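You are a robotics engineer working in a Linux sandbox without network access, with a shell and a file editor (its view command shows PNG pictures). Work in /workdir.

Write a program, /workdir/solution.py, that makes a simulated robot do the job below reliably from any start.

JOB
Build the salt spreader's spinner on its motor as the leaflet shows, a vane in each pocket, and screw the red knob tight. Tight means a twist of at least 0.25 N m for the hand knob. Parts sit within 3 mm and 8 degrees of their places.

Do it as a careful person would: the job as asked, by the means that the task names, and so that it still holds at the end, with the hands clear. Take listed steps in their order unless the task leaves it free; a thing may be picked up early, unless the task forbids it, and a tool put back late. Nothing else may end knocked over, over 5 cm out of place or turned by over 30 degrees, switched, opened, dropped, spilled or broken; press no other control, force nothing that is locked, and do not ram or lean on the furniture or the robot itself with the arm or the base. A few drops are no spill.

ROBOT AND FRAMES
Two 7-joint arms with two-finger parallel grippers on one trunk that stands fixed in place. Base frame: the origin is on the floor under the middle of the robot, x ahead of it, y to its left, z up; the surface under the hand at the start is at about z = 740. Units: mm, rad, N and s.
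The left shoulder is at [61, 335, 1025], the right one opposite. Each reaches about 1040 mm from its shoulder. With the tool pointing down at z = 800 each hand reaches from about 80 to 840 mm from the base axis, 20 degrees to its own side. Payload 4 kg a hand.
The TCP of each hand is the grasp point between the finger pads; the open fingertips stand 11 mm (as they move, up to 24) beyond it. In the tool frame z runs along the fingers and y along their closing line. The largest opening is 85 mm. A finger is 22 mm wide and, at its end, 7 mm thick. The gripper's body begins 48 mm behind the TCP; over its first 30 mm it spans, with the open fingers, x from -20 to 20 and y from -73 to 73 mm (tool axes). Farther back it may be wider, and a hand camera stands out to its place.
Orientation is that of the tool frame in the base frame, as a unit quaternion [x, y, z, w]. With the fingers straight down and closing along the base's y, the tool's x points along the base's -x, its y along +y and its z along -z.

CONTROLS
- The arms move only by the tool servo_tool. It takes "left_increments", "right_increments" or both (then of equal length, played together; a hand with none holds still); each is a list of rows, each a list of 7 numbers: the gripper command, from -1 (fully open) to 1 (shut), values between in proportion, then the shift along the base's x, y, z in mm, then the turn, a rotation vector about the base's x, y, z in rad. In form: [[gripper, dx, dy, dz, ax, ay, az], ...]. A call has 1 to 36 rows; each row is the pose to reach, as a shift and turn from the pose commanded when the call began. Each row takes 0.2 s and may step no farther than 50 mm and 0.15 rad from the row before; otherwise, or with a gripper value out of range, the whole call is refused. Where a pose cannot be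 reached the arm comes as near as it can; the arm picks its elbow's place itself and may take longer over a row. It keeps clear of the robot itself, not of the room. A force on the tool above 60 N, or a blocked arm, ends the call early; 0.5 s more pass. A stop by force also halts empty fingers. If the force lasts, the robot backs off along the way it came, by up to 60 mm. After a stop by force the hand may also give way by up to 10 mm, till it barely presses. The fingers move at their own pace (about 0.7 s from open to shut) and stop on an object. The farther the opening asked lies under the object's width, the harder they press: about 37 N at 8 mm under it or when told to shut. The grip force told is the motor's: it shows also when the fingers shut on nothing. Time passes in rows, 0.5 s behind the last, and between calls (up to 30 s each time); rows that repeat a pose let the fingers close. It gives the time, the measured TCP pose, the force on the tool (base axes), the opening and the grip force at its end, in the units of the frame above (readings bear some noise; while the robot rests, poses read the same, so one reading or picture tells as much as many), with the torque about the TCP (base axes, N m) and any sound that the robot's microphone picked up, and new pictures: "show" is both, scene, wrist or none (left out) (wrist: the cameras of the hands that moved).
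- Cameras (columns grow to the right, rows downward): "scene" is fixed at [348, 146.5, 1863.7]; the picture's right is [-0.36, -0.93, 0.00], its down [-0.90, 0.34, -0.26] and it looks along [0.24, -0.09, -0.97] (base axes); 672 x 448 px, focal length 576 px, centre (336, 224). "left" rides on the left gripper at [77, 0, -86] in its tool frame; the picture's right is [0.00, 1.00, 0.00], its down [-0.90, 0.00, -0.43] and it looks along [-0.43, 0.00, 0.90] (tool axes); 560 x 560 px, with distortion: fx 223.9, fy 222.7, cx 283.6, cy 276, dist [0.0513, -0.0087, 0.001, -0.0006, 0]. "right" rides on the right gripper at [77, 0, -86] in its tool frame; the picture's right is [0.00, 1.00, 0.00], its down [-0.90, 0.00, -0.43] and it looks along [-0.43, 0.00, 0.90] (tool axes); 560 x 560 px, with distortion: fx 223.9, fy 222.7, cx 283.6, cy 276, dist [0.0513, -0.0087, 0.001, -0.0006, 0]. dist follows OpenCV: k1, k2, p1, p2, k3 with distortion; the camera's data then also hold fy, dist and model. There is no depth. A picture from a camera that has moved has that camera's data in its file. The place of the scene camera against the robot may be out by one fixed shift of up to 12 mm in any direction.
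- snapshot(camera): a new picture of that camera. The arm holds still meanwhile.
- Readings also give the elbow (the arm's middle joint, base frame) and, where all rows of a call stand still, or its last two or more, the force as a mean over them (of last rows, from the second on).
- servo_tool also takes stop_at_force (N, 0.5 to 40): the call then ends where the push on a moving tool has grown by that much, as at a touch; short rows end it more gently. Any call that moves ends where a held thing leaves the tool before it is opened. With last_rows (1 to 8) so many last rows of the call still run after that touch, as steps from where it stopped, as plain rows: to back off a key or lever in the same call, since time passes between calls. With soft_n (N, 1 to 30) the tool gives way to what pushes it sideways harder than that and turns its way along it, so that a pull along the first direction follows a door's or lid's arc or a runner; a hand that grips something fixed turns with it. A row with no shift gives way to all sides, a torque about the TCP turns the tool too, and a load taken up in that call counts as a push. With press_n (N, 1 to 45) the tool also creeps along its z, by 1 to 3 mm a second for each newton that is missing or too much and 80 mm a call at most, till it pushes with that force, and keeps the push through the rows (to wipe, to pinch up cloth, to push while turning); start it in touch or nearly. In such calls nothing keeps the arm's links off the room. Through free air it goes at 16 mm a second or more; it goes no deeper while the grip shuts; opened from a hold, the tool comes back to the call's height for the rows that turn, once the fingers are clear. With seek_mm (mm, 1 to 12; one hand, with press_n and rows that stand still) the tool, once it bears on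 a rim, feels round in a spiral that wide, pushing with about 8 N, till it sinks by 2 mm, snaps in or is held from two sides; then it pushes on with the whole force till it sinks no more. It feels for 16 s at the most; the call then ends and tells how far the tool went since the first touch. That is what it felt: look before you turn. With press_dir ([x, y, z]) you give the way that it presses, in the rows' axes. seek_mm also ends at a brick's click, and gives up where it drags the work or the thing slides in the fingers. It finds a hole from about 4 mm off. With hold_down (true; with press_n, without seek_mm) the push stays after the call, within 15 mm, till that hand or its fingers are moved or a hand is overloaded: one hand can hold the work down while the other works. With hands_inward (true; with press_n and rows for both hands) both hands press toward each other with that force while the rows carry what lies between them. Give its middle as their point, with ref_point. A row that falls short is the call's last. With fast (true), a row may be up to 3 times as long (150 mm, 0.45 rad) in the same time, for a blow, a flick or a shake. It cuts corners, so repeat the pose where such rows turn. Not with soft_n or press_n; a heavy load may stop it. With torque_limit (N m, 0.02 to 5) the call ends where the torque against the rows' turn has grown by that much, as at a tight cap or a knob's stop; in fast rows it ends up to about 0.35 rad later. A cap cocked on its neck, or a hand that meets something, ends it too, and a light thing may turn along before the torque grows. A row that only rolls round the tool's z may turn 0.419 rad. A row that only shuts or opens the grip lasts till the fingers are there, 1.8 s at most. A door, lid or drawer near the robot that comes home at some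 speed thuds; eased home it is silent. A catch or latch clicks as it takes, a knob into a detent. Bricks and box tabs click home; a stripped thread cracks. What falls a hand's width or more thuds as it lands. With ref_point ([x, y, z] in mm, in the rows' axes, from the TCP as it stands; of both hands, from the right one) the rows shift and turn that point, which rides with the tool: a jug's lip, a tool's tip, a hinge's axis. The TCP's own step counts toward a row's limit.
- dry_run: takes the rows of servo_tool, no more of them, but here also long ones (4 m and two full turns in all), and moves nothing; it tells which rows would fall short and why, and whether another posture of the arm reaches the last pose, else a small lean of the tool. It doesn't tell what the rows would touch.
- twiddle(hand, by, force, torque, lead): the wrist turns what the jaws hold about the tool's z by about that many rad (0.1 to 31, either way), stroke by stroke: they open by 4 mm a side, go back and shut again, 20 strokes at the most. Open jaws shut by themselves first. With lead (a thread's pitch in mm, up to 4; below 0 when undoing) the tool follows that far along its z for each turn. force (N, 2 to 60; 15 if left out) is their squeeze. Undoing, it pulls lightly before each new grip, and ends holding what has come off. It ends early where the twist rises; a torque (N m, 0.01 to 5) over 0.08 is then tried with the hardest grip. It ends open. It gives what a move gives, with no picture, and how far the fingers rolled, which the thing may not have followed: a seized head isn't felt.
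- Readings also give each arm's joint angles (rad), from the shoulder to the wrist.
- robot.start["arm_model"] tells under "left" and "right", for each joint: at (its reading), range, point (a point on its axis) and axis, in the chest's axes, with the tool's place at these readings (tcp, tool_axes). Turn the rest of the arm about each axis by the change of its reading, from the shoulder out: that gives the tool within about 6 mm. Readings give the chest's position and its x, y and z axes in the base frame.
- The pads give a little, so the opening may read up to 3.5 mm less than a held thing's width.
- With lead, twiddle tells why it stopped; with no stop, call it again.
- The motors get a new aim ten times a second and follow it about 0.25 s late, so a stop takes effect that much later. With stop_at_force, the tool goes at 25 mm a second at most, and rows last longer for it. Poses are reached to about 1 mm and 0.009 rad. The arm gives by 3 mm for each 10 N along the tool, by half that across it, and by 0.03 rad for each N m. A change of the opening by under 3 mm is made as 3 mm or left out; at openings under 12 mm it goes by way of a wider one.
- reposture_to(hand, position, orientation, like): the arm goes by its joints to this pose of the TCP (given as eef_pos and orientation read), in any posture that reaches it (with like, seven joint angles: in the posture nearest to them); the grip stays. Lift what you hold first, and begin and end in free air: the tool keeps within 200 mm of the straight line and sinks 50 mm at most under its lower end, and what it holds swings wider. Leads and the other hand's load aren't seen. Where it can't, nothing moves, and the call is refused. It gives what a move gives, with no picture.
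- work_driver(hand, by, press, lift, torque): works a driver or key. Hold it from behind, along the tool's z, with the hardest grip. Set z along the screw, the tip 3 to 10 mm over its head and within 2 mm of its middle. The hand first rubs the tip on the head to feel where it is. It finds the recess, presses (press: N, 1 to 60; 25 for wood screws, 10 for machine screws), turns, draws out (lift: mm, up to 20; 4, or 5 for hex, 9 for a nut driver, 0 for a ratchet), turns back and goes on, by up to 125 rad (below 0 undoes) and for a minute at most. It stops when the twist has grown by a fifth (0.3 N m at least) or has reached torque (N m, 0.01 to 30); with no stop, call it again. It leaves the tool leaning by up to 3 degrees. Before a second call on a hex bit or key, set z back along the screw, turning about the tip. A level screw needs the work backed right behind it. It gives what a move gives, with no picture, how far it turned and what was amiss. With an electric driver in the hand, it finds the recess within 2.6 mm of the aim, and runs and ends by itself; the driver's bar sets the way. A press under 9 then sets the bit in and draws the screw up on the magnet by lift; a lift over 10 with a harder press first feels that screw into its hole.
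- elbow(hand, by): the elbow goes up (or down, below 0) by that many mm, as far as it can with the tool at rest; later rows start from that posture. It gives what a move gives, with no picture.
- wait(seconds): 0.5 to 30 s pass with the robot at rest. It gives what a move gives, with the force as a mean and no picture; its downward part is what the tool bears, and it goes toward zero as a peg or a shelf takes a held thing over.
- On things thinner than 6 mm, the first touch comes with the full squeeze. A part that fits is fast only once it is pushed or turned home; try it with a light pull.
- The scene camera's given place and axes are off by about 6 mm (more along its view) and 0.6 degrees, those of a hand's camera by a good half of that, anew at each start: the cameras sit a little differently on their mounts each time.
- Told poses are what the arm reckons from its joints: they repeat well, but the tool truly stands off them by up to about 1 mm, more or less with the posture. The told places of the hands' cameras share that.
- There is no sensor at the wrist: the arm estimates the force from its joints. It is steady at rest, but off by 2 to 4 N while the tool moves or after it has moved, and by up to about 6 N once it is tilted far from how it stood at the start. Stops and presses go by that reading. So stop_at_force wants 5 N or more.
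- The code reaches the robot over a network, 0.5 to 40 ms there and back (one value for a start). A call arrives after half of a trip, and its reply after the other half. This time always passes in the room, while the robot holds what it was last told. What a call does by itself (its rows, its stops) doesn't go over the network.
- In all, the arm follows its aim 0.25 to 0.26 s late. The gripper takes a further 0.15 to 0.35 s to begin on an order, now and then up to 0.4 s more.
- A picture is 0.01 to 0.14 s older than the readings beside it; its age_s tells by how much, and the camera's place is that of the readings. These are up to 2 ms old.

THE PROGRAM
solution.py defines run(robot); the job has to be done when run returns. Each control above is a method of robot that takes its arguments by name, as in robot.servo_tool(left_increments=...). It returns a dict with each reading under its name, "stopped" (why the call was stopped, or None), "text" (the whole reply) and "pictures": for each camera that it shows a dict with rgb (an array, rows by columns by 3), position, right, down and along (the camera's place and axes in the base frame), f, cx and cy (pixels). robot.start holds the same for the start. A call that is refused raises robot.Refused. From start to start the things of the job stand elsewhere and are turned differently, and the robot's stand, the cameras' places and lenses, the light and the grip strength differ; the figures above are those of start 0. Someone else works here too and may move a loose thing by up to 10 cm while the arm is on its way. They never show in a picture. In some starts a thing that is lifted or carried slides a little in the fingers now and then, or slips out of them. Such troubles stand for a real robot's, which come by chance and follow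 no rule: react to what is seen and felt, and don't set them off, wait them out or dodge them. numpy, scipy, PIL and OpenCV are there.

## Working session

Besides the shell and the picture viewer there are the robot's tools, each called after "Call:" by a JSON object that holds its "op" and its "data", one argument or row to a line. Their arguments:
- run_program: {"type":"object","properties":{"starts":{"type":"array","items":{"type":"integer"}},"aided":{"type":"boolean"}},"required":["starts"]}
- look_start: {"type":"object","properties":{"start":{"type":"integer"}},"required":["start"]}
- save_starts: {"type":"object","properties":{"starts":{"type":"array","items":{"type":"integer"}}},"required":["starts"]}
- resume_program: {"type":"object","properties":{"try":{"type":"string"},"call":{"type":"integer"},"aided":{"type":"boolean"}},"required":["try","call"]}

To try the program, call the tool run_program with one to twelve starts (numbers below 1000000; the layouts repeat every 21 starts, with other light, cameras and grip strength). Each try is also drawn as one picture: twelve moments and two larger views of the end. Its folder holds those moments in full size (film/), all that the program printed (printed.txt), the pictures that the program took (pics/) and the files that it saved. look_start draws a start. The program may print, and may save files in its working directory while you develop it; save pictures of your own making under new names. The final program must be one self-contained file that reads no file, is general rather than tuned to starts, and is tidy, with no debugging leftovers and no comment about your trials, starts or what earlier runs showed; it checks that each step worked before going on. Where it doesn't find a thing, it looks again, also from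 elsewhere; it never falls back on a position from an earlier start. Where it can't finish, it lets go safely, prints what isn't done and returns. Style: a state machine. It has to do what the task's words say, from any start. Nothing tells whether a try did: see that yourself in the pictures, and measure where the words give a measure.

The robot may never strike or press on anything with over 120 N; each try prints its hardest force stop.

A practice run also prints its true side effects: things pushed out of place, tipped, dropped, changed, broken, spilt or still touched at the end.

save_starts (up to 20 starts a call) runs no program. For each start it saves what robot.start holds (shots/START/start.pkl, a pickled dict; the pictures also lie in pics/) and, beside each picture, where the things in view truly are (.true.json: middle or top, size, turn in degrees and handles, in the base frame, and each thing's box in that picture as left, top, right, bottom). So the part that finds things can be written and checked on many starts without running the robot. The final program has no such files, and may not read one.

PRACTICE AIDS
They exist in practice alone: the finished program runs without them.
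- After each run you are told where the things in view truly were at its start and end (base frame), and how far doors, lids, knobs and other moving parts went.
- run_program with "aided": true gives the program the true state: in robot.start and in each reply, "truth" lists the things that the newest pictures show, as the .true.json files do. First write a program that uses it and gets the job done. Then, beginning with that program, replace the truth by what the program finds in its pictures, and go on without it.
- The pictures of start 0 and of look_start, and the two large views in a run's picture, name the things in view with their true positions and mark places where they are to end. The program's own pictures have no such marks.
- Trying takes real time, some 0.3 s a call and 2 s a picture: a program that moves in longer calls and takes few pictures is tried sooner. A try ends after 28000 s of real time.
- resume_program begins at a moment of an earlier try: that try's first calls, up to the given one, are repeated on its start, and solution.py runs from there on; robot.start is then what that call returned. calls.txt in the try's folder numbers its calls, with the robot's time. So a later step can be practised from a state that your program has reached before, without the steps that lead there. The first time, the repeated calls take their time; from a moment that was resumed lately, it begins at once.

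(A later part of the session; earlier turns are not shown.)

```bash
cd /workdir; cat src/e_planning.py
```

```text
# ---------------------------------------------------------------- the bench

COUNTS = {"disc": 1, "cone": 1, "knob": 1, "seal": 1, "washer": 1, "agitator": 1, "hub": 1, "vane": 4}
FARTHEST_SIGHT = 520.0


class Bench:
    """What is known of the things on the bench."""

    def __init__(self):
        self.motor = self.leaflet = None
        self.loose, self.built = [], {}

    def things(self, but=None):
        every = (self.motor, self.leaflet, *self.built.values(), *self.loose)
        return [thing for thing in every if thing not in (None, but)]

    def sure(self):
        return [thing for thing in self.things() if not thing.doubted]

    def ready(self, kind):
        return [thing for thing in self.loose if thing.kind == kind and not thing.doubted]

    def missing(self):
        """The kinds of which fewer parts are known than the job has."""
        known = [thing.kind for thing in self.sure()]
        return [kind for kind, count in COUNTS.items() if known.count(kind) < count]

    def notice(self, view, wanted=None, but=None):
        """Checks the loose parts against the picture, and looks in it for the missing kinds, but for one."""
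        for thing in list(self.loose):
            self.check(view, thing, self.things(thing), thing is wanted)
        for kind in self.missing():
            for thing in find(view, kind, self.sure()) if kind != but else ():
                thing.seen_from = np.linalg.norm(thing.pose.t - view.camera.t)
                if thing.seen_from < FARTHEST_SIGHT:
                    self.add(thing)

    def check(self, view, thing, others, wanted):
        """Measures a known part anew, or doubts it if the picture should show it and does not."""
        distance = np.linalg.norm(thing.pose.t - view.camera.t)
        share = shown_share(view, thing, others)[0]
        if not wanted and (distance > FARTHEST_SIGHT or share < 0.6 or not thing.on_table):
            return
        seen = place_roughly(view, Thing(thing.kind, thing.pose), 9, others=others)
        refine([view], seen, ON_TABLE, others, (4, 3, 2, 2, 1.5, 1.5))
        if believable(view, seen, others, 0.3, 0.08 if wanted else 0.0):
            if distance < thing.seen_from + 60 or flat_distance(seen.pose.t, thing.pose.t) > 4:
                thing.pose = Pose([*seen.pose.t[:2], thing.pose.t[2]], seen.pose.R)
                thing.score, thing.seen_from = seen.score, distance
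            thing.doubted = False
        elif wanted or share > 0.85:
            thing.doubted = True

    def add(self, thing):
        """Takes a newly found part for the doubted one that it overlaps, or else for the nearest of its kind."""
        self.loose = [old for old in self.loose if not overlaps(thing, old)]
        if thing.kind not in self.missing() or sum(t.kind == thing.kind for t in self.things()) >= COUNTS[thing.kind]:
            doubted = [old for old in self.loose if old.doubted and old.kind == thing.kind]
            if doubted:
                self.loose.remove(min(doubted, key=lambda old: flat_distance(old.pose.t, thing.pose.t)))
        self.loose.append(thing)


# ---------------------------------------------------------------- planning

def clearance(poses, balls, obstacles):
    """The least room between the obstacles and the balls that ride on these poses."""
    centres = np.concatenate([pose.out(balls[:, :3]) for pose in poses])
    radii = np.tile(balls[:, 3], len(poses))
    if (centres[:, 2] - radii).min() < TABLE_Z + 0.5:
        return -10.0
    least = 60.0
    for thing in obstacles:
        local = thing.pose.into(centres)
        near = np.linalg.norm(local, axis=1) - radii < np.hypot(thing.shape.radius, thing.shape.height) + least
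        if near.any():
            least = min(least, (thing.shape.distance(local[near]) - radii[near]).min())
    return least


def load_balls(kind, held):
    """Balls in the tool frame that outline a held part."""
    points = np.vstack([SHAPES[kind].all_edges[::3, :3], SHAPES[kind].core])
    return np.c_[held.out(points), np.ones(len(points))]


def within_reach(hand, stance):
    """The stance, drawn toward the shoulder as far as the arm needs."""
    wrist = hand.wrist(stance)
    allowed = np.sqrt(max(722 ** 2 - wrist[2] ** 2, 1.0))
    return stance.shifted(np.append(wrist[:2], 0) * min(allowed / np.hypot(*wrist[:2]) - 1, 0))


def ways(start, goal, axis):
    """Ways from start to goal that rise in one place, cross over and sink in another."""
    def outward(end):
        away = np.append(unit(end.t[:2] - axis[:2]), 0)
        return [end.shifted(away * by) for by in (0, 35, 70, 110)]

    risers = outward(start) + [start.toward(goal, share) for share in np.arange(0.1, 0.95, 0.1)]
    yield [goal]
    for z in np.unique(np.maximum(TABLE_Z + np.array([0, 130, 200, 260, 330]), max(start.t[2], goal.t[2]))):
        for riser, sinker in itertools.product(risers, outward(goal)):
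            yield [riser.at_height(start.t[2]), riser.at_height(z), sinker.at_height(z), sinker, goal]
        around = start.toward(goal, 0.5).shifted([-150, 0, 0])
        yield [start.at_height(z), around.at_height(z), goal.at_height(z), goal]
        yield [start.at_height(z).straightened(), goal.at_height(z).straightened(), goal]


def route(hand, goal, balls, obstacles, axis, loaded=False):
    """The stances by which the hand gets to the goal, clear of the obstacles. A load is kept low."""
    start = hand.stance

    def length(way):
        points = np.array([stance.t for stance in (start, *way)])
        heights = (points[1:, 2] + points[:-1, 2]) / 2 - TABLE_Z
        return np.linalg.norm(np.diff(points, axis=0), axis=1) @ (heights if loaded else np.ones(len(way)))

    wanted = min(18.0, *(clearance([end.pose], balls, obstacles) - 1 for end in (start, goal)))
    options = [[within_reach(hand, stance) for stance in way[:-1]] + [goal] for way in ways(start, goal, axis)]
    best = (min(wanted, 1.0), None)
    for way in sorted(options, key=length):
        steps = in_steps([start, *way], 15.0)
        if all(map(hand.can_pass, steps[2:])):
            room = clearance([step.pose for step in steps], balls, obstacles)
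            if room >= wanted:
                return way
            best = max(best, (room, way), key=lambda option: option[0])
    if best[1] is None:
        raise Setback(f"no clear way for the {hand.side} hand")
    return best[1]


class Grip:
    """How a kind of part that stands on the table is taken, so that it can be fitted."""

    def __init__(self, width, band, leans, turn=0.0, every=None):
        self.width = width          # between the pads
        self.band = band            # the heights on the part that the pads may cover
        self.leans = leans          # the best one first
        self.turn, self.every = turn, every     # headings against the part's yaw; any if every is None

    def stance(self, thing, heading, lean):
        """The stance in which the pads cover the band, their lower corner at its foot."""
        low, high = self.band
        middle, slope = (high - low) / 2, np.tan(max(lean, 1e-3))
        ahead = (min(middle / slope, 2 * PAD_HALF / np.cos(lean) - middle * slope) - middle * slope) / 2
        corner = thing.pose.t + UP * low - ahead * np.array([np.cos(heading), np.sin(heading), 0])
        return Stance(corner - tool_axes(heading, lean) @ [-PAD_HALF, 0, fingertip(self.width)], heading, lean)


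GRIPS = {"seal": Grip(42, (2, 10), (0.58, 0.5)),
         "hub": Grip(52, (2.5, 20), (0.58, 0.5)),
         "disc": Grip(35.6, (11.5, 24), (0.47, 0.55)),
         "vane": Grip(11.4, (11, 28), (0.2, 0.35, 0.5, 0.05), every=PI),
         "cone": Grip(58, (4, 15.5), (0.4, 0.3, 0.5)),
         "agitator": Grip(32, (6, 18), (0.5, 0.35, 0.62), turn=PI / 4, every=PI / 2),
         "washer": Grip(34, (1.8, 8), (0.5, 0.35, 0.62)),
         "knob": Grip(38, (10, 28), (0.0,), every=PI / 3)}
# Where a part can be pinched however it lies: the width, the height on its axis and the line along which the pads
# close, in its own frame (None for any line across its axis).
PINCHES = {"seal": [(42, 6, None)], "hub": [(52, 10, None)], "disc": [(35.6, 19, None)], "cone": [(58, 9, None)],
           "vane": [(11.4, 19, (0, 1, 0)), (47.4, 19, (1, 0, 0)), (69, 2, (1, 0, 0)), (30, 14, (0, 0, 1))],
           "agitator": [(32, 9, (1, 1, 0)), (32, 9, (1, -1, 0))], "washer": [(34, 5, None)], "knob": [(39, 23, None)]}
PINCH_LEANS = (-0.7, -0.35, 0.0, 0.3, 0.6, 0.9, 1.2)
CONE_ON_FLANK = 2.2     # the tilt at which the cone lies still on its side
SLACK = 13.0            # how much wider than the part the fingers open
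HOVER = 55.0            # how high over a grasp the hand stops to look


class Plan:
    """How a hand takes a part: its stance, the width between its pads and the way in which it lifts."""

    def __init__(self, hand, part, pick, width, cost, away=UP * HOVER, push=None):
        self.hand, self.part, self.pick, self.width, self.cost, self.away = hand, part, pick, width, cost, away
        self.push = push            # the way in which it shoves the part, if it can't take it
        self.seen = part.pose       # the pose for which the stance was made
        self.spot = None            # a free spot on the table, if the part is not to go to its seat yet

    @property
    def held(self):
        return self.pick.pose.inverse() @ self.seen

    def follow(self):
        """Moves the stance with the part, which has been seen anew."""
        pose, pick = self.part.pose, self.pick
        turn = rot_vector(pose.R @ self.seen.R.T)[2]
        self.pick = Stance(pose.t + rot_z(turn) @ (pick.t - self.seen.t), pick.heading + turn, pick.lean)
        self.seen = pose


def headings(first, step):
    return [heading for heading in first + step * np.arange(-int(7 / step), int(7 / step) + 1) if abs(heading) < 3.4]


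def upright_lean(held):
    """The lean of the fingers at which the held part is upright."""
    return float(np.arctan2(held.R[0, 2], -held.R[2, 2]))


def grips(hand, part):
    """The ways to take a standing part for fitting."""
    grip = GRIPS[part.kind]
    turns = headings(part.pose.yaw + grip.turn, grip.every) if grip.every else headings(0.0, PI / 12)
    for (rank, lean), heading in itertools.product(enumerate(grip.leans), turns):
        yield Plan(hand, part, grip.stance(part, heading, lean), grip.width, 1.5 * rank)


def on_shaft(part, motor):
    return flat_distance(part.middle, motor.t) < 8


def pinches(hand, part):
    """The ways to take a part however it lies. The pads close level, best across its axis so a lean can right it."""
    threaded = on_shaft(part, hand.motor)
    for width, height, closing in PINCHES[part.kind]:
        across = np.cross(part.pose.R[:, 2], UP) if closing is None else unit(part.pose.R @ closing)
        along_axis = abs(across @ part.pose.R[:, 2]) > 0.5
        if abs(across[2]) > (0.6 if along_axis else 0.35):
            continue
        turns = headings(np.arctan2(across[0], -across[1]), PI if np.linalg.norm(across) > 0.15 else PI / 8)
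        leans = (0.0,) if threaded and part.kind == "knob" else PINCH_LEANS
        for heading, lean, margin in itertools.product(turns, leans, (9, 6, 4, 2.5)):
            axes = tool_axes(heading, lean)
            on_pad = [np.sign(lean) * (margin - PAD_HALF), 0, fingertip(width) - margin]
            pick = Stance(part.pose.out([0, 0, height]) - axes @ on_pad, heading, lean)
            righting = upright_lean(pick.pose.inverse() @ part.pose)
            tilt_left = abs(righting - np.clip(righting, PINCH_LEANS[0], PINCH_LEANS[-1]))
            cost = 50 if along_axis else 6 * tilt_left + 12 * (tilt_left > 0.35)      # it may fall over again
            cost += 1.5 * abs(lean - 0.3) + 9 / margin + 10 * abs(across[2])
            if threaded:
                yield Plan(hand, part, pick, width, cost, UP * max(TABLE_Z + STUD_TOP + 14 - part.pose.t[2], 28))
            else:
                yield Plan(hand, part, pick, width, cost)
                yield Plan(hand, part, pick, width, cost + 1, -90 * axes[:, 2])


def effort(hand, stance, away, gap, obstacles, least_room=1.0):
    """The cost of coming into that stance from further away; infinite if it can't be done."""
    strain = max(hand.strain(stance), hand.strain(stance.shifted(away)))
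    if strain == np.inf:
        return strain
    shares = np.linspace(0, 1, int(np.linalg.norm(away) / 18) + 2)
    room = clearance([stance.shifted(share * away).pose for share in shares], hand_balls(gap), obstacles)
    return strain + (max(12 - room, 0) / 4) ** 2 if room > least_room else np.inf


def pick_effort(plan, obstacles, spare=1.0):
    """The cost of taking the part that way with some room to spare. It is higher where the camera can't see it."""
    part, tool = plan.part, plan.pick.pose
    if in_hand_body(tool.into(part.pose.out(part.shape.all_edges[:, :3])), plan.width + 6, spare).any():
        return np.inf
    cost = effort(plan.hand, plan.pick, plan.away, plan.width + SLACK, obstacles, 2 * spare)
    if cost == np.inf or clearance([tool], hand_balls(plan.width), obstacles) < max(spare, -0.5):
        return np.inf
    lift = [part.pose.shifted(share * plan.away) for share in np.linspace(0.25, 1, 6)]
    apart = [other for other in obstacles if flat_distance(other.pose.t, part.middle) > 8]
    if clearance(lift, load_balls(part.kind, Pose()), apart) < spare - 3.5:
        return np.inf
    return cost + 4 * (hidden_share(tool.out(CAMERA.t) + plan.away, part, apart) > 0)


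def hidden_share(eye, thing, others):
    points = thing.pose.out(thing.shape.core[::1 + len(thing.shape.core) // 12])
    hidden = [hides(other, points, unit(eye - points)) for other in others if other is not thing]
    return np.any(hidden, axis=0).mean()


def placing(held, target, heading, period=None):
    """The stance, near that heading, which brings the held part upright to the target."""
    lean = upright_lean(held)
    if period:
        heading += wrap(target.yaw - Pose(R=tool_axes(heading, lean) @ held.R).yaw, period)
    return Stance(target.t - tool_axes(heading, lean) @ held.t, heading, lean)


def setting_down(plan, held, heading):
    """The stance in which the held part touches down on its spot, as nearly upright as the hand can hold it."""
    righting = upright_lean(held) if abs(held.R[1, 2]) < 0.7 else plan.pick.lean
    lean = float(np.clip(righting, PINCH_LEANS[0], PINCH_LEANS[-1]))
    if plan.part.kind == "cone" and abs(righting - lean) > 0.85:      # it would roll back onto its tip
        lean = righting - np.sign(righting) * CONE_ON_FLANK
    axes = tool_axes(heading, lean)
    balls = np.vstack([hand_balls(plan.width) + [0, 0, 0, 1.5], load_balls(plan.part.kind, held) * [1, 1, 1, 0]])
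    foot = plan.spot - axes @ held.t
    return Stance([*foot[:2], TABLE_Z - (balls[:, :3] @ axes[2] - balls[:, 3]).min()], heading, lean)


def best_release(plan, held, step, bench):
    """The cost, and the stance from which the held part best comes down on its spot or its seat."""
    if plan.spot is None:
        seat, rise = step.place(plan.hand.motor, bench), step.rise
        period = None if step.kind == "knob" else SHAPES[step.kind].period
        options = [placing(held, seat, heading, period) for heading in headings(seat.yaw, period or PI / 4)]
    else:
        options, rise = [setting_down(plan, held, heading) for heading in headings(0.0, PI / 6)], HOVER
    costs = [effort(plan.hand, stance, UP * rise, plan.width + SLACK, bench.things(plan.part)) for stance in options]
    return min(costs), options[int(np.argmin(costs))].raised(rise)


def best_plan(plans, step, bench, failures, spot=None):
    """The cheapest of the plans that bring their part to its seat, or to the spot if there is one; or None."""
    def least_cost(plan):
        hand = plan.hand
        plan.spot = spot
        plan.cost += 4 * max(hand.sign * plan.part.pose.t[1] + 20, 0) / 100
        plan.cost += 5 * sum(side == hand.side and abs(plan.pick.heading - failed) < 0.4 for side, failed in failures)
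        return plan.cost + hand.strain(plan.pick)

    best, lowest = None, np.inf
    for least, plan in sorted(((least_cost(plan), plan) for plan in plans), key=lambda pair: pair[0]):
        if least >= lowest:
            break
        plan.cost += pick_effort(plan, bench.things(plan.part))
        if plan.cost < lowest:
            plan.cost += best_release(plan, plan.held, step, bench)[0] / 2
        if plan.cost < lowest:
            best, lowest = plan, plan.cost
    return best


def elbow_room(bench, part, spots):
    """How much room the part would have at each of these spots, up to as much as a hand needs."""
    room = np.min([thing.shape.distance(thing.pose.into(spots + 5 * UP)) for thing in bench.things(part)], axis=0)
    room = np.minimum(room, np.linalg.norm(spots - bench.motor.pose.t, axis=1) - 130)
    return np.minimum(room - part.shape.radius, 55)


def free_spot(bench, part):
    """A place near the part, well clear of the spinner and of everything else."""
    spots = lattice(np.arange(430, 621, 10.0), np.arange(-380, 381, 10.0), [TABLE_Z])
    return spots[np.argmax(6 * elbow_room(bench, part, spots) - np.linalg.norm(spots - part.pose.t, axis=1))]


def shoves(hand, part, bench, push):
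    """The ways to set the shut fingers behind the part and push it so far, clear of all that is fixed."""
    fixed = [thing for thing in bench.things(part) if thing not in bench.loose]
    foot = part.pose.out(part.shape.all_edges[:, :3])[:, 2].min()
    for heading, lean, z in itertools.product(headings(0.0, PI / 6), (0.1, 0.6, 0.9, 1.2), (3, 7)):
        axes, corner = tool_axes(heading, lean), [*part.middle[:2], max(foot, TABLE_Z) + z]
        at_part = Stance(corner - axes @ [-PAD_HALF, 0, fingertip(0)], heading, lean)
        if hand.strain(at_part) == np.inf:
            continue
        behind = (at_part.shifted(-back * unit(push)) for back in range(15, 130, 6))
        start = next((stance for stance in behind if clearance([stance.pose], hand_balls(0), [part]) > 3), at_part)
        for away in (UP * HOVER, -90 * axes[:, 2]):
            cost = effort(hand, start, away, 0, bench.things())
            if cost < np.inf:
                cost += effort(hand, start, push, 0, fixed) + effort(hand, start.shifted(push), away, 0, fixed)
                yield Plan(hand, part, start, 0.0, cost + lean + z / 4, away, push)


def best_shove(hands, part, bench):
    """The plan that pushes a part which can't be taken to where it has the most room; or None."""
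    fixed = [thing for thing in bench.things(part) if thing not in bench.loose]
    pushes = np.array([rot_z(bearing) @ [85, 0, 0] for bearing in np.arange(12) * PI / 6])
    ends = (part.middle + pushes) * [1, 1, 0] + TABLE_Z * UP
    merits = elbow_room(bench, part, ends) - np.maximum(np.hypot(ends[:, 0] - 560, ends[:, 1] / 1.6) - 230, 0)
    body = load_balls(part.kind, Pose())
    for push in pushes[np.argsort(-merits)]:
        if clearance([part.pose.shifted(share * push + 5 * UP) for share in (0.2, 0.45, 0.7, 1)], body, fixed) > -1:
            plans = [plan for hand in hands for plan in shoves(hand, part, bench, push) if plan.cost < np.inf]
            if plans:
                return min(plans, key=lambda plan: plan.cost)
    return None


def viewing_cost(hand, stance, thing, obstacles):
    cost = effort(hand, stance, np.zeros(3), hand.gap, obstacles, least_room=19)
    return cost if cost == np.inf else cost + 8 * hidden_share(stance.pose.out(CAMERA.t), thing, obstacles)


def side_view(hand, part, obstacles):
    """A stance from which the camera sees the part's flank."""
    def cost(stance):
        across = abs(np.cos(stance.heading - part.pose.yaw)) if part.kind == "vane" else 0.0
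        return viewing_cost(hand, stance, part, obstacles) + 6 * across + abs(stance.heading - hand.heading)

    return min((looking_at(part.middle, distance, heading, -0.3)
                for heading in headings(0.0, PI / 12) for distance in (190, 230)), key=cost)


def views_round(hand, point, distance, obstacles):
    """Up to four stances from which the camera sees the place round the point, from directions well apart."""
    place = Thing("hub", Pose(point - 8 * UP))
    choices = lattice((0, 30, 60), headings(0.0, PI / 6), (0.44, 0.1, -0.3, -0.6))
    options = [looking_at(point, distance + back, heading, lean) for back, heading, lean in choices]
    costs = np.array([viewing_cost(hand, stance, place, obstacles) for stance in options]) + choices[:, 0] / 10
    sides = unit(np.array([stance.pose.out(CAMERA.t) for stance in options]) - point)
    chosen = []
    while len(chosen) < 4 and costs.min() < 30:
        best = int(costs.argmin())
        chosen.append(options[best])
        costs += 16 * np.exp(-np.linalg.norm(sides - sides[best], axis=1) ** 2 / 0.3)
    return sorted(chosen, key=lambda stance: stance.heading, reverse=hand.sign * hand.heading > 0.7)
```

```bash
cd /workdir; sed -n 1,330p src/f_job.py
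```

```text
# ---------------------------------------------------------------- the job

class Step:
    """A step of the leaflet: a part and the height of its foot over the table when it sits."""

    def __init__(self, kind, seat, pocket=None):
        self.kind, self.seat, self.pocket = kind, seat, pocket
        self.name = kind if pocket is None else f"vane {pocket + 1}"
        self.entry = POCKET_DEPTH if kind == "vane" else max(SHAFT_TOP - seat, 0)     # where its fit begins
        self.rise = 40.0 if kind == "vane" else STUD_TOP + 14 - seat                  # where it is clear

    def place(self, motor, bench):
        if self.pocket is None:
            return motor @ upright(0, 0, self.seat)
        turn = rot_z(self.pocket * PI / 2)
        return bench.built["disc"].pose @ Pose(turn @ [POCKET_MIDDLE, 0, DISC_FACE - POCKET_DEPTH], turn)


STEPS = [Step("seal", 45), Step("hub", 55), Step("disc", 75), *(Step("vane", 78, pocket) for pocket in (0, 1, 2, 3)),
         Step("cone", 84), Step("agitator", 118), Step("washer", 136), Step("knob", 144)]

PARKED = {"left": Stance([370, 400, 1010], -2.4, 0.1), "right": Stance([370, -400, 1010], 2.4, 0.1)}
# Heading, lean and distance of the pictures by which a camera is set against the motor.
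MOTOR_VIEWS = [(3.0, -0.3, 260), (1.6, 0.15, 245), (1.57, 0.58, 210), (0, 0.58, 210), (0, 0.3, 250)]
# Points of the table under which the right hand looks for things, and its heading; the left hand mirrors them.
LOOKOUTS = [(450, -200, 0.0), (660, -260, 0.0), (400, -20, 0.0), (500, -330, -1.2), (560, -330, 1.4), (560, -180, 3.0)]
SEARCH_POINTS = [(640, 0), (420, 0), (680, -260), (680, 260), (430, -290), (430, 290), (600, -480), (600, 480)]
TRIES_PER_STEP = 10
BETWEEN_FINGERS = np.array([4, 4, 0.1, 1e-4, 1e-4, 0.2])


class State(enum.Enum):
    FIND_MOTOR = enum.auto()
    SET_CAMERAS = enum.auto()
    SURVEY = enum.auto()
    CHOOSE = enum.auto()
    SHOVE = enum.auto()
    APPROACH = enum.auto()
    GRASP = enum.auto()
    CARRY = enum.auto()
    SET_DOWN = enum.auto()
    SLIDE_ON = enum.auto()
    SEAT_VANE = enum.auto()
    SCREW = enum.auto()
    CHECK = enum.auto()
    RECOVER = enum.auto()
    SEARCH = enum.auto()
    FINISH = enum.auto()
    END = enum.auto()


class Job:
    """The state machine. Each state is the method of its name, which returns the next state."""

    def __init__(self, robot):
        self.robot = robot
        self.hands = [Hand(robot, "right"), Hand(robot, "left")]
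        self.hand = self.hands[0]   # the hand at work
        self.bench = Bench()
        self.steps = list(STEPS)
        self.plan = None
        self.held = None            # the pose of the plan's part in the tool frame, while it is held
        self.lost = None            # a part that has to be searched for, at its last known place
        self.tight = False
        self.tries, self.failures = 0, []

    def run(self, state=State.FIND_MOTOR):
        while state is not State.END:
            try:
                state = getattr(self, state.name.lower())()
            except (Setback, self.robot.Refused) as setback:
                print(f"{state.name}: {setback}")
                self.tries += 1
                if state is State.FINISH:
                    break
                state = State.RECOVER if self.tries < TRIES_PER_STEP + 4 else State.FINISH
        if self.steps:
            print("Not done:", ", ".join(step.name for step in self.steps))
        else:
            print("The spinner is built and its knob is tight.")

    # ------------------------------------------------------------ helpers

    @property
    def step(self):
        return self.steps[0]

    @property
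    def seat(self):
        return self.step.place(self.hand.motor, self.bench)

    def carried(self):
        """The held part where it is now, or None."""
        if self.held is None:
            return None
        self.plan.part.pose = self.hand.pose @ self.held
        return self.plan.part

    def still_held(self):
        return -5.5 < self.hand.gap - self.plan.width < 4.5 and self.hand.squeeze > 2

    def make_sure_it_is_held(self):
        if not self.still_held():
            raise Setback(f"the {self.plan.part.kind} is not in the fingers")

    def let_go(self):
        part = self.carried()
        self.held = None
        self.hand.set_gap(self.plan.width + SLACK)
        return part

    def take_over(self, hand):
        """Sets that hand to work, with the other one out of its way."""
        for other in self.hands:
            if other is not hand and np.linalg.norm(other.pose.t - PARKED[other.side].t) > 20:
                self.hand = other
                self.travel(PARKED[other.side])
        self.hand = hand

    def travel(self, goal):
        """Takes the hand to the goal by a clear way. An arm that is wound up is first unwound where it parks."""
        hand, parked = self.hand, PARKED[self.hand.side]
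        if hand.fell_short or hand.wound_up and self.held is None:
            self.steer(Stance(parked.t, hand.heading, parked.lean), hand.move)
            if hand.pose.t[2] > parked.t[2] - 40:
                hand.unwind(parked)
        self.steer(goal, hand.go)

    def steer(self, goal, move):
        hand, loaded = self.hand, self.held is not None
        balls = hand_balls(hand.gap)
        if loaded:
            balls = np.vstack([balls, load_balls(self.plan.part.kind, self.held)])
        axis = self.bench.motor.pose.t if self.bench.motor else goal.t
        move(*route(hand, goal, balls, self.bench.things(), axis, loaded), pace=22.0 if loaded else 40.0)

    def look_from(self, stance):
        self.travel(stance)
        return self.hand.look()

    def lookouts(self):
        """Pictures of the bench from one place after the other."""
        for (x, y, heading), hand in itertools.product(LOOKOUTS, self.hands):
            stance = looking_at((x, hand.sign * y, TABLE_Z), 340, hand.sign * heading, 0.44)
            if hand.strain(stance) < np.inf:
                self.take_over(hand)
                yield self.look_from(stance)

    # ------------------------------------------------------------ getting to know the bench

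    def find_motor(self):
        """Brings both arms into the easy posture and finds the motor, in the first pictures or from elsewhere."""
        start = self.robot.start
        first = [View(start["pictures"][hand.side], start[hand.side + "_eef_pos"], start[hand.side + "_finger_gap"],
                      hand.mount) for hand in self.hands]
        for hand, view in zip(self.hands, first):
            hand.mount = mount_from_pads(view)
            if np.abs(hand.joints - EASY_JOINTS[hand.side]).max() > 1.4:
                hand.unwind(hand.stance)
        for view in itertools.chain(first, self.lookouts()):
            found = find(view, "motor")
            if found:
                self.bench.motor = found[0]
                return State.SET_CAMERAS
        print("The motor was not found.")
        return State.FINISH

    def set_cameras(self):
        """Sets each hand's camera, and its idea of the motor's place, by pictures from five sides."""
        bench = self.bench
        for hand in self.hands[::-1]:
            self.take_over(hand)
            shaft = bench.motor.pose.out([0, 0, 100])
            views = [self.look_from(within_reach(hand, looking_at(shaft, distance, hand.sign * heading, lean)))
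                     for heading, lean, distance in MOTOR_VIEWS]
            motor = Thing("motor", upright(*bench.motor.pose.t[:2], TABLE_Z, bench.motor.pose.yaw))
            hand.mount = calibrate(hand.mount, views, [(view, motor) for view in views], (7, 5, 4, 3, 2, 2, 1.5, 1.5))
            if np.mean([Outline.of(view, motor).support(motor.pose) for view in views]) < 0.6:
                raise Setback("the pictures of the motor don't agree")
            hand.motor, bench.motor = upright(*motor.pose.t, motor.pose.yaw), motor
            for view in views[::-1]:
                bench.leaflet = bench.leaflet or find_leaflet(view)
            for view in views[::-2]:
                bench.notice(view)
        return State.SURVEY

    def survey(self):
        """Looks from place after place till every part that is still needed is known."""
        bench, views = self.bench, self.lookouts()
        while bench.missing() or not bench.leaflet:
            view = next(views, None)
            if view is None:
                break
            bench.leaflet = bench.leaflet or find_leaflet(view)
            bench.notice(view)
        if bench.ready(self.step.kind):
            return State.CHOOSE
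        doubted = [part for part in bench.loose if part.kind == self.step.kind]
        self.lost = doubted[0] if doubted else Thing(self.step.kind, bench.motor.pose)
        return State.SEARCH

    # ------------------------------------------------------------ taking a part

    def choose(self):
        """Picks the next part and the way to take it. One that has fallen or is hard to get at is first set aside."""
        self.plan = None
        if not self.steps or self.tries >= TRIES_PER_STEP:
            return State.FINISH
        bench, step = self.bench, self.step
        parts = bench.ready(step.kind)
        if not parts:
            return State.SURVEY
        astray = [part for part in parts if not part.on_table] or self.under_spinner()
        if not astray:
            plans = [plan for hand in self.hands for part in parts for plan in grips(hand, part)]
            self.plan = best_plan(plans, step, bench, self.failures)
        for part in astray or parts:
            plans = (plan for hand in self.hands for plan in pinches(hand, part))
            self.plan = self.plan or best_plan(plans, step, bench, self.failures, free_spot(bench, part))
        if self.plan:
            return State.APPROACH
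        self.lost = (astray or parts)[0]
        self.tries += 1
        self.plan = best_shove(self.hands, self.lost, bench)
        if self.plan is None:
            raise Setback(f"no way to get at the {self.lost.kind}")
        return State.SHOVE

    def shove(self):
        """Pushes a part that the fingers can't get round out into the open."""
        plan, hand = self.plan, self.plan.hand
        self.take_over(hand)
        hand.set_gap(0)
        self.travel(plan.pick.shifted(plan.away))
        hand.go(plan.pick, pace=5, stop_at_force=10)
        hand.move(plan.pick.shifted(plan.push), pace=4, stop_at_force=15)
        plan.part.pose = plan.part.pose.shifted(hand.pose.t - plan.pick.t)
        hand.go(hand.stance.shifted(plan.away), pace=12)
        return State.SEARCH

    def under_spinner(self):
        """Before the disc goes on, the loose parts that it and its vanes would put out of easy reach."""
        motor = self.bench.motor

        def hemmed_in(part):
            toward = 6 * unit(part.pose.t - motor.pose.t)
            spinner = [motor] + [Thing("disc", motor.pose.shifted(UP * z + toward)) for z in (75, 87, 99)]
            return all(pick_effort(plan, spinner) > 6 for hand in self.hands for plan in grips(hand, part))

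        return [part for part in self.bench.loose if self.step.kind == "disc" != part.kind and not part.doubted
                and flat_distance(part.pose.t, motor.pose.t) < 190 and hemmed_in(part)]

    def approach(self):
        """Goes over the part and looks at it from close by."""
        plan, part = self.plan, self.plan.part
        self.take_over(plan.hand)
        self.hand.set_gap(plan.width + SLACK)
        stood = part.on_table
        self.bench.notice(self.look_from(plan.pick.shifted(plan.away)), wanted=part if stood else None)
        if part.doubted or part not in self.bench.loose:
            print(f"The {part.kind} is not where it was.")
            self.tries += 0.5
            return State.CHOOSE
        self.aim_at_part()
        return State.GRASP

    def aim_at_part(self):
        """Moves the planned grasp to where the part was last seen, and makes sure that there is room for it."""
        plan = self.plan
        plan.follow()
        if pick_effort(plan, self.bench.things(plan.part), spare=-1.0) == np.inf:
            raise Setback(f"no room to take the {plan.part.kind} this way")

    def grasp(self):
        """Comes down round the part, shuts the fingers on it and lifts it."""
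        plan, hand, part = self.plan, self.hand, self.plan.part
        hand.go(plan.pick.shifted(0.7 * plan.away), pace=15)
        hand.go(plan.pick, pace=5, stop_at_force=10)
        if part.on_table:
            self.sight_between_fingers()
        hand.set_gap(plan.width - 4.5 if part.kind == "seal" else 0)
        self.make_sure_it_is_held()
        self.bench.loose.remove(part)
        if part.kind == "vane" and plan.spot is None:
            part.pose = Pose(part.pose.t, rot_z(wrap(hand.heading - part.pose.yaw, PI)) @ part.pose.R)
        self.held = hand.pose.inverse() @ part.pose
        self.held.t[1] = 0.0
        if part.kind == "knob" and on_shaft(part, hand.motor):
            self.unscrew()
        hand.go(plan.pick.shifted(plan.away), pace=12)
        return State.CARRY

    def sight_between_fingers(self):
        """Looks at the part once more from where the fingers will shut, and corrects their place."""
        part, view = self.plan.part, self.hand.look()
        if hidden_share(view.camera.t, part, self.bench.things()) > 0.2:
            return      # the last look has to do, and the fingers' gap will tell
        seen = refine([view], place_roughly(view, Thing(part.kind, part.pose), 5), BETWEEN_FINGERS)
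        if not believable(view, seen, least_shown=0.2, leeway=0.16):
            raise Setback(f"the {part.kind} is not between the fingers")
        part.pose = seen.pose
        self.aim_at_part()
        if self.hand.off(self.plan.pick.pose, 1.7):
            self.hand.go(self.plan.pick, pace=2)

    def unscrew(self):
        """Undoes the knob in the fingers till it lifts off the stud."""
        hand, self.tight = self.hand, False
        for _ in range(6):
            if hand.twiddle(-1):
                hand.set_gap(0)
                if not hand.move(hand.stance.raised(16), pace=3, stop_at_force=12):
                    return
        self.let_go()
        raise Setback("the knob does not come off")

    # ------------------------------------------------------------ putting it in its place

    def carry(self):
        """Brings the part over its seat, or over its free spot."""
        plan = self.plan
        cost, stance = best_release(plan, self.held, self.step, self.bench)
        if cost == np.inf:
            raise Setback(f"the {plan.part.kind} can't be set down as it is held")
        self.travel(stance)
        self.make_sure_it_is_held()
        if plan.spot is not None:
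            return State.SET_DOWN
```

```bash
cd /workdir; sed -n 330,570p src/f_job.py
```

```text
            return State.SET_DOWN
        return {"knob": State.SCREW, "vane": State.SEAT_VANE}.get(plan.part.kind, State.SLIDE_ON)

    def set_down(self):
        """Sets the part on its free spot, and looks how it has come to rest."""
        plan, hand = self.plan, self.hand
        self.tries += 0.5
        down = setting_down(plan, self.held, hand.heading)
        hand.go(down.raised(HOVER - 15), pace=15)
        hand.move(down.raised(-0.5), pace=4, stop_at_force=8)
        self.make_sure_it_is_held()
        part = self.let_go()
        if part.pose.tilt > 0.15:
            hand.set_gap(MAX_GAP)
        hand.go(hand.stance.raised(HOVER), pace=15)
        if part.pose.tilt > 0.15:       # if it falls back, another grip is to be tried
            self.failures.append((hand.side, plan.pick.heading))
        if plan.seen.tilt > 0.01 or part.pose.tilt > 0.05:
            self.lost = part
            return State.SEARCH
        part.pose, part.seen_from = upright(*part.pose.t[:2], TABLE_Z, part.pose.yaw), np.inf
        self.bench.loose.append(part)
        self.bench.notice(hand.look(), wanted=part)
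        return State.CHOOSE

    def sight_in_hand(self):
        """Looks how the part lies in the fingers now, and returns the picture."""
        hand, part = self.hand, self.carried()
        view, level = hand.look(), rot_z(hand.heading)
        spin = 0.005 if part.kind in ("vane", "knob") else 0.15
        sink = 0.2 if part.kind == "vane" else 1.5      # the pocket's edges below it mislead about a vane's height
        kept = refine([view], Thing(part.kind, part.pose), np.array([0.3, 0.3, 0.2, 0.003, 0.003, 0.005]), axes=level)
        slid = place_roughly(view, Thing(part.kind, part.pose), 6)
        refine([view], slid, np.array([4, 0.4, sink, 0.003, 0.005, spin]), reaches=(4, 3, 2, 2, 1.5, 1.5), axes=level)
        seen = slid if slid.score > kept.score + 0.06 else kept
        if seen.score < 0.45:
            raise Setback(f"the {part.kind} does not lie well in the fingers")
        self.held = hand.pose.inverse() @ seen.pose
        return view

    def line_up(self):
        """Brings the part right over its seat. Returns the stance in which it sits."""
        hand = self.hand
        seated = placing(self.held, self.seat, hand.heading, self.plan.part.shape.period)
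        hand.go(seated.at_height(hand.pose.t[2]))
        return seated

    def lower(self, seated):
        """Lowers the part till it bears, slowly where its fit begins. Returns how much too high it stands."""
        hand, entry = self.hand, self.step.entry
        for height, pace, force in ((entry + 5, 4, 8), (max(entry - 7, -2), 1.5, 8), (-2, 4, 14)):
            if hand.pose.t[2] - seated.t[2] > height + 2.5:
                if hand.move(seated.raised(height), pace=pace, stop_at_force=force):
                    break
        self.make_sure_it_is_held()
        return hand.pose.t[2] - seated.t[2]

    def slide_on(self):
        """Lowers the part down the shaft, feeling for the way in where it catches."""
        hand, step = self.hand, self.step
        self.sight_in_hand()
        seated = self.line_up()
        for _ in range(2):
            if self.lower(seated) < np.clip(step.entry - 12, 2.5, 7):
                return State.CHECK
            hand.feel_in(3)
            seated = hand.stance.at_height(seated.t[2])
        if self.lower(seated) < max(step.entry - 10, 9):
            return State.CHECK
        raise Setback(f"the {step.kind} does not go on")

    def seat_vane(self):
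        """Lowers the vane into its pocket and slides it to and fro, till both ends are in and it meets the walls."""
        hand = self.hand
        hand.go(hand.stance.raised(22 - self.step.rise), pace=12)
        self.sight_disc(self.sight_in_hand())
        on_rim, outward = self.lower(self.line_up()) > 4, self.seat.R[:, 0]
        for _ in range(3):
            if on_rim:
                hand.feel_in(4)
            on_rim = not all([self.meets_wall(-outward), self.meets_wall(outward)])
            if not on_rim:
                return State.CHECK
        raise Setback("the vane does not drop into its pocket")

    def meets_wall(self, way):
        """Slides the held vane that way and back again. True if the end of its pocket stopped it."""
        hand, middle = self.hand, self.hand.pose.t
        stopped = hand.scrape(16 * way, stop_at_force=12)
        self.make_sure_it_is_held()
        hand.scrape((middle - hand.pose.t) * [1, 1, 0])
        return bool(stopped)

    def sight_disc(self, *views):
        """Measures the disc anew, as it has some play on the shaft."""
        disc = self.bench.built["disc"]
        others = [*self.bench.things(disc), *filter(None, [self.carried()])]
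        spread = np.array([2, 2, 1, 0.005, 0.005, 0.08])
        seen = refine(views, Thing("disc", disc.pose), spread, others, (6, 4, 3, 2, 1.5, 1.5))
        if seen.score < 0.6:
            raise Setback("the disc does not show")
        disc.pose = upright(*seen.pose.t, seen.pose.yaw)

    def screw(self):
        """Sets the knob on the stud and turns it down, stroke by stroke, till it bears the full twist."""
        hand = self.hand
        self.sight_in_hand()
        seated = placing(self.held, self.seat, hand.heading)
        hand.go(seated.raised(self.step.rise - 8), pace=5)
        hand.move(seated, pace=1.5, stop_at_force=6)
        self.make_sure_it_is_held()
        for _ in range(7):
            stopped = hand.twiddle(1)
            hand.go(Stance(seated.t, hand.heading, 0), pace=3)
            if stopped:
                self.tight = hand.finds_tight()
                if self.tight:
                    return State.CHECK
        self.let_go()
        raise Setback("the knob does not draw tight")

    def check(self):
        """Lets go, draws back and looks from above and from the side whether the part sits."""
        hand, step, bench = self.hand, self.step, self.bench
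        part = self.let_go()
        bench.loose.append(part)
        hand.go(hand.stance.raised(max(step.rise, 45)), pace=12)
        views = [hand.look(), self.look_from(side_view(hand, part, bench.things()))]
        if step.kind == "vane":
            self.sight_disc(*views)
        sight_on_seat(views, part, self.seat, bench.things(part))
        if not self.tick_off(part):
            raise Setback(f"the {step.kind} does not sit")
        return State.CHOOSE

    def tick_off(self, part):
        """Counts the step as done if the part sits at its seat."""
        step = self.step
        ends = [[0, 0, 0]] if step.pocket is None else [[-34, 0, 0], [34, 0, 0]]
        error = min((part.pose.out(order) - self.seat.out(ends) for order in (ends, ends[::-1])), key=np.linalg.norm)
        if part.score < 0.55 or np.abs(error[:, :2]).max() > 3.2 or not -6 < error[:, 2].max() < 3.5:
            return False
        if part.kind != step.kind or step.kind == "knob" and not self.tight:
            return False
        self.bench.loose.remove(part)
        self.bench.built[step.name] = part
        self.steps.pop(0)
        self.tries, self.failures = 0, []
        return True

    # ------------------------------------------------------------ setbacks and the end

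    def recover(self):
        """Backs off. A part that is still held is tried again, or set aside for a new grip; any other is sought."""
        plan, hand = self.plan, self.hand
        holding = self.held is not None and self.still_held()
        if plan and not holding:
            self.lost = self.carried() or plan.part
            self.held = None
            hand.set_gap(max(plan.width + SLACK, hand.gap))
        self.back_off()
        if plan:
            self.failures.append((hand.side, plan.pick.heading))
        if holding:
            if len(self.failures) > 1 and not hand.fell_short:
                plan.spot = free_spot(self.bench, self.carried())
            return State.CARRY
        if self.bench.motor is None:
            return State.FIND_MOTOR
        if any(hand.motor is None for hand in self.hands):
            return State.SET_CAMERAS
        return State.SEARCH if self.lost else State.CHOOSE

    def back_off(self):
        """Draws the hand back along the way by which it came to a part, or else up and clear of the shaft."""
        plan, hand = self.plan, self.hand
        if plan and np.linalg.norm(hand.pose.t - plan.pick.t) < np.linalg.norm(plan.away) - 5:
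            hand.move(plan.pick.shifted(plan.away), pace=10)
        elif plan and flat_distance(hand.pose.t, hand.motor.t) < 30:
            hand.move(hand.stance.at_height(max(TABLE_Z + STUD_TOP + 45, hand.pose.t[2])), pace=8)
        else:
            hand.move(hand.stance.raised(30), pace=10)

    def look_round(self, point, distance):
        """Pictures of the place round the point from several sides."""
        hand = self.hand if abs(point[1]) < 60 else self.hands[int(point[1] > 0)]
        stances = views_round(hand, point, distance, self.bench.things())
        if len(stances) < 2:
            return []
        self.take_over(hand)
        hand.set_gap(MAX_GAP)
        return [self.look_from(stance) for stance in stances]

    def search(self):
        """Looks for the lost part round its last place and then all over the bench, each suspect place closely."""
        bench, kind, last = self.bench, self.lost.kind, self.lost.middle
        bench.loose = [part for part in bench.loose if part is not self.lost]
        self.plan, looked_at = None, []
        for x, y in [last[:2], *sorted(SEARCH_POINTS, key=lambda point: flat_distance(point, last))]:
            point = np.array([x, y, TABLE_Z + (60 if flat_distance((x, y), bench.motor.pose.t) < 110 else 15)])
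            views = self.look_round(point, 300)
            for view in views:
                bench.notice(view, but=kind)
            for place in suspects(views, kind, bench.sure(), point) if views else ():
                if kind in bench.missing() and all(np.linalg.norm(place - other) > 20 for other in looked_at):
                    looked_at.append(place)
                    self.look_closely(kind, place)
            if kind not in bench.missing():
                break
        self.lost = None
        if kind in bench.missing() and not bench.ready(kind):
            print(f"The {kind} was not found.")
            return State.FINISH
        return State.CHOOSE

    def look_closely(self, kind, place):
        """Enters the part if it lies at that place. It may have dropped right onto its seat."""
        views = self.look_round(place, 200)
        part = find_anyhow(views, kind, self.bench.sure(), place) if views else None
        if part:
            if part.pose.tilt < 0.12 and part.pose.t[2] < TABLE_Z + 3.5:
                part.pose = upright(*part.pose.t[:2], TABLE_Z, part.pose.yaw)
            self.bench.add(part)
            self.tick_off(part)

    def finish(self):
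        """Puts down what is still held, and takes both hands clear."""
        if self.held is not None:
            self.hand.move(self.hand.stance.at_height(TABLE_Z + 15), pace=4, stop_at_force=8)
            self.let_go()
            self.back_off()
        for hand in (self.hand, *self.hands):
            self.hand = hand
            if np.linalg.norm(hand.pose.t - PARKED[hand.side].t) > 20:
                self.travel(PARKED[hand.side])
        return State.END


def run(robot):
    Job(robot).run()
```

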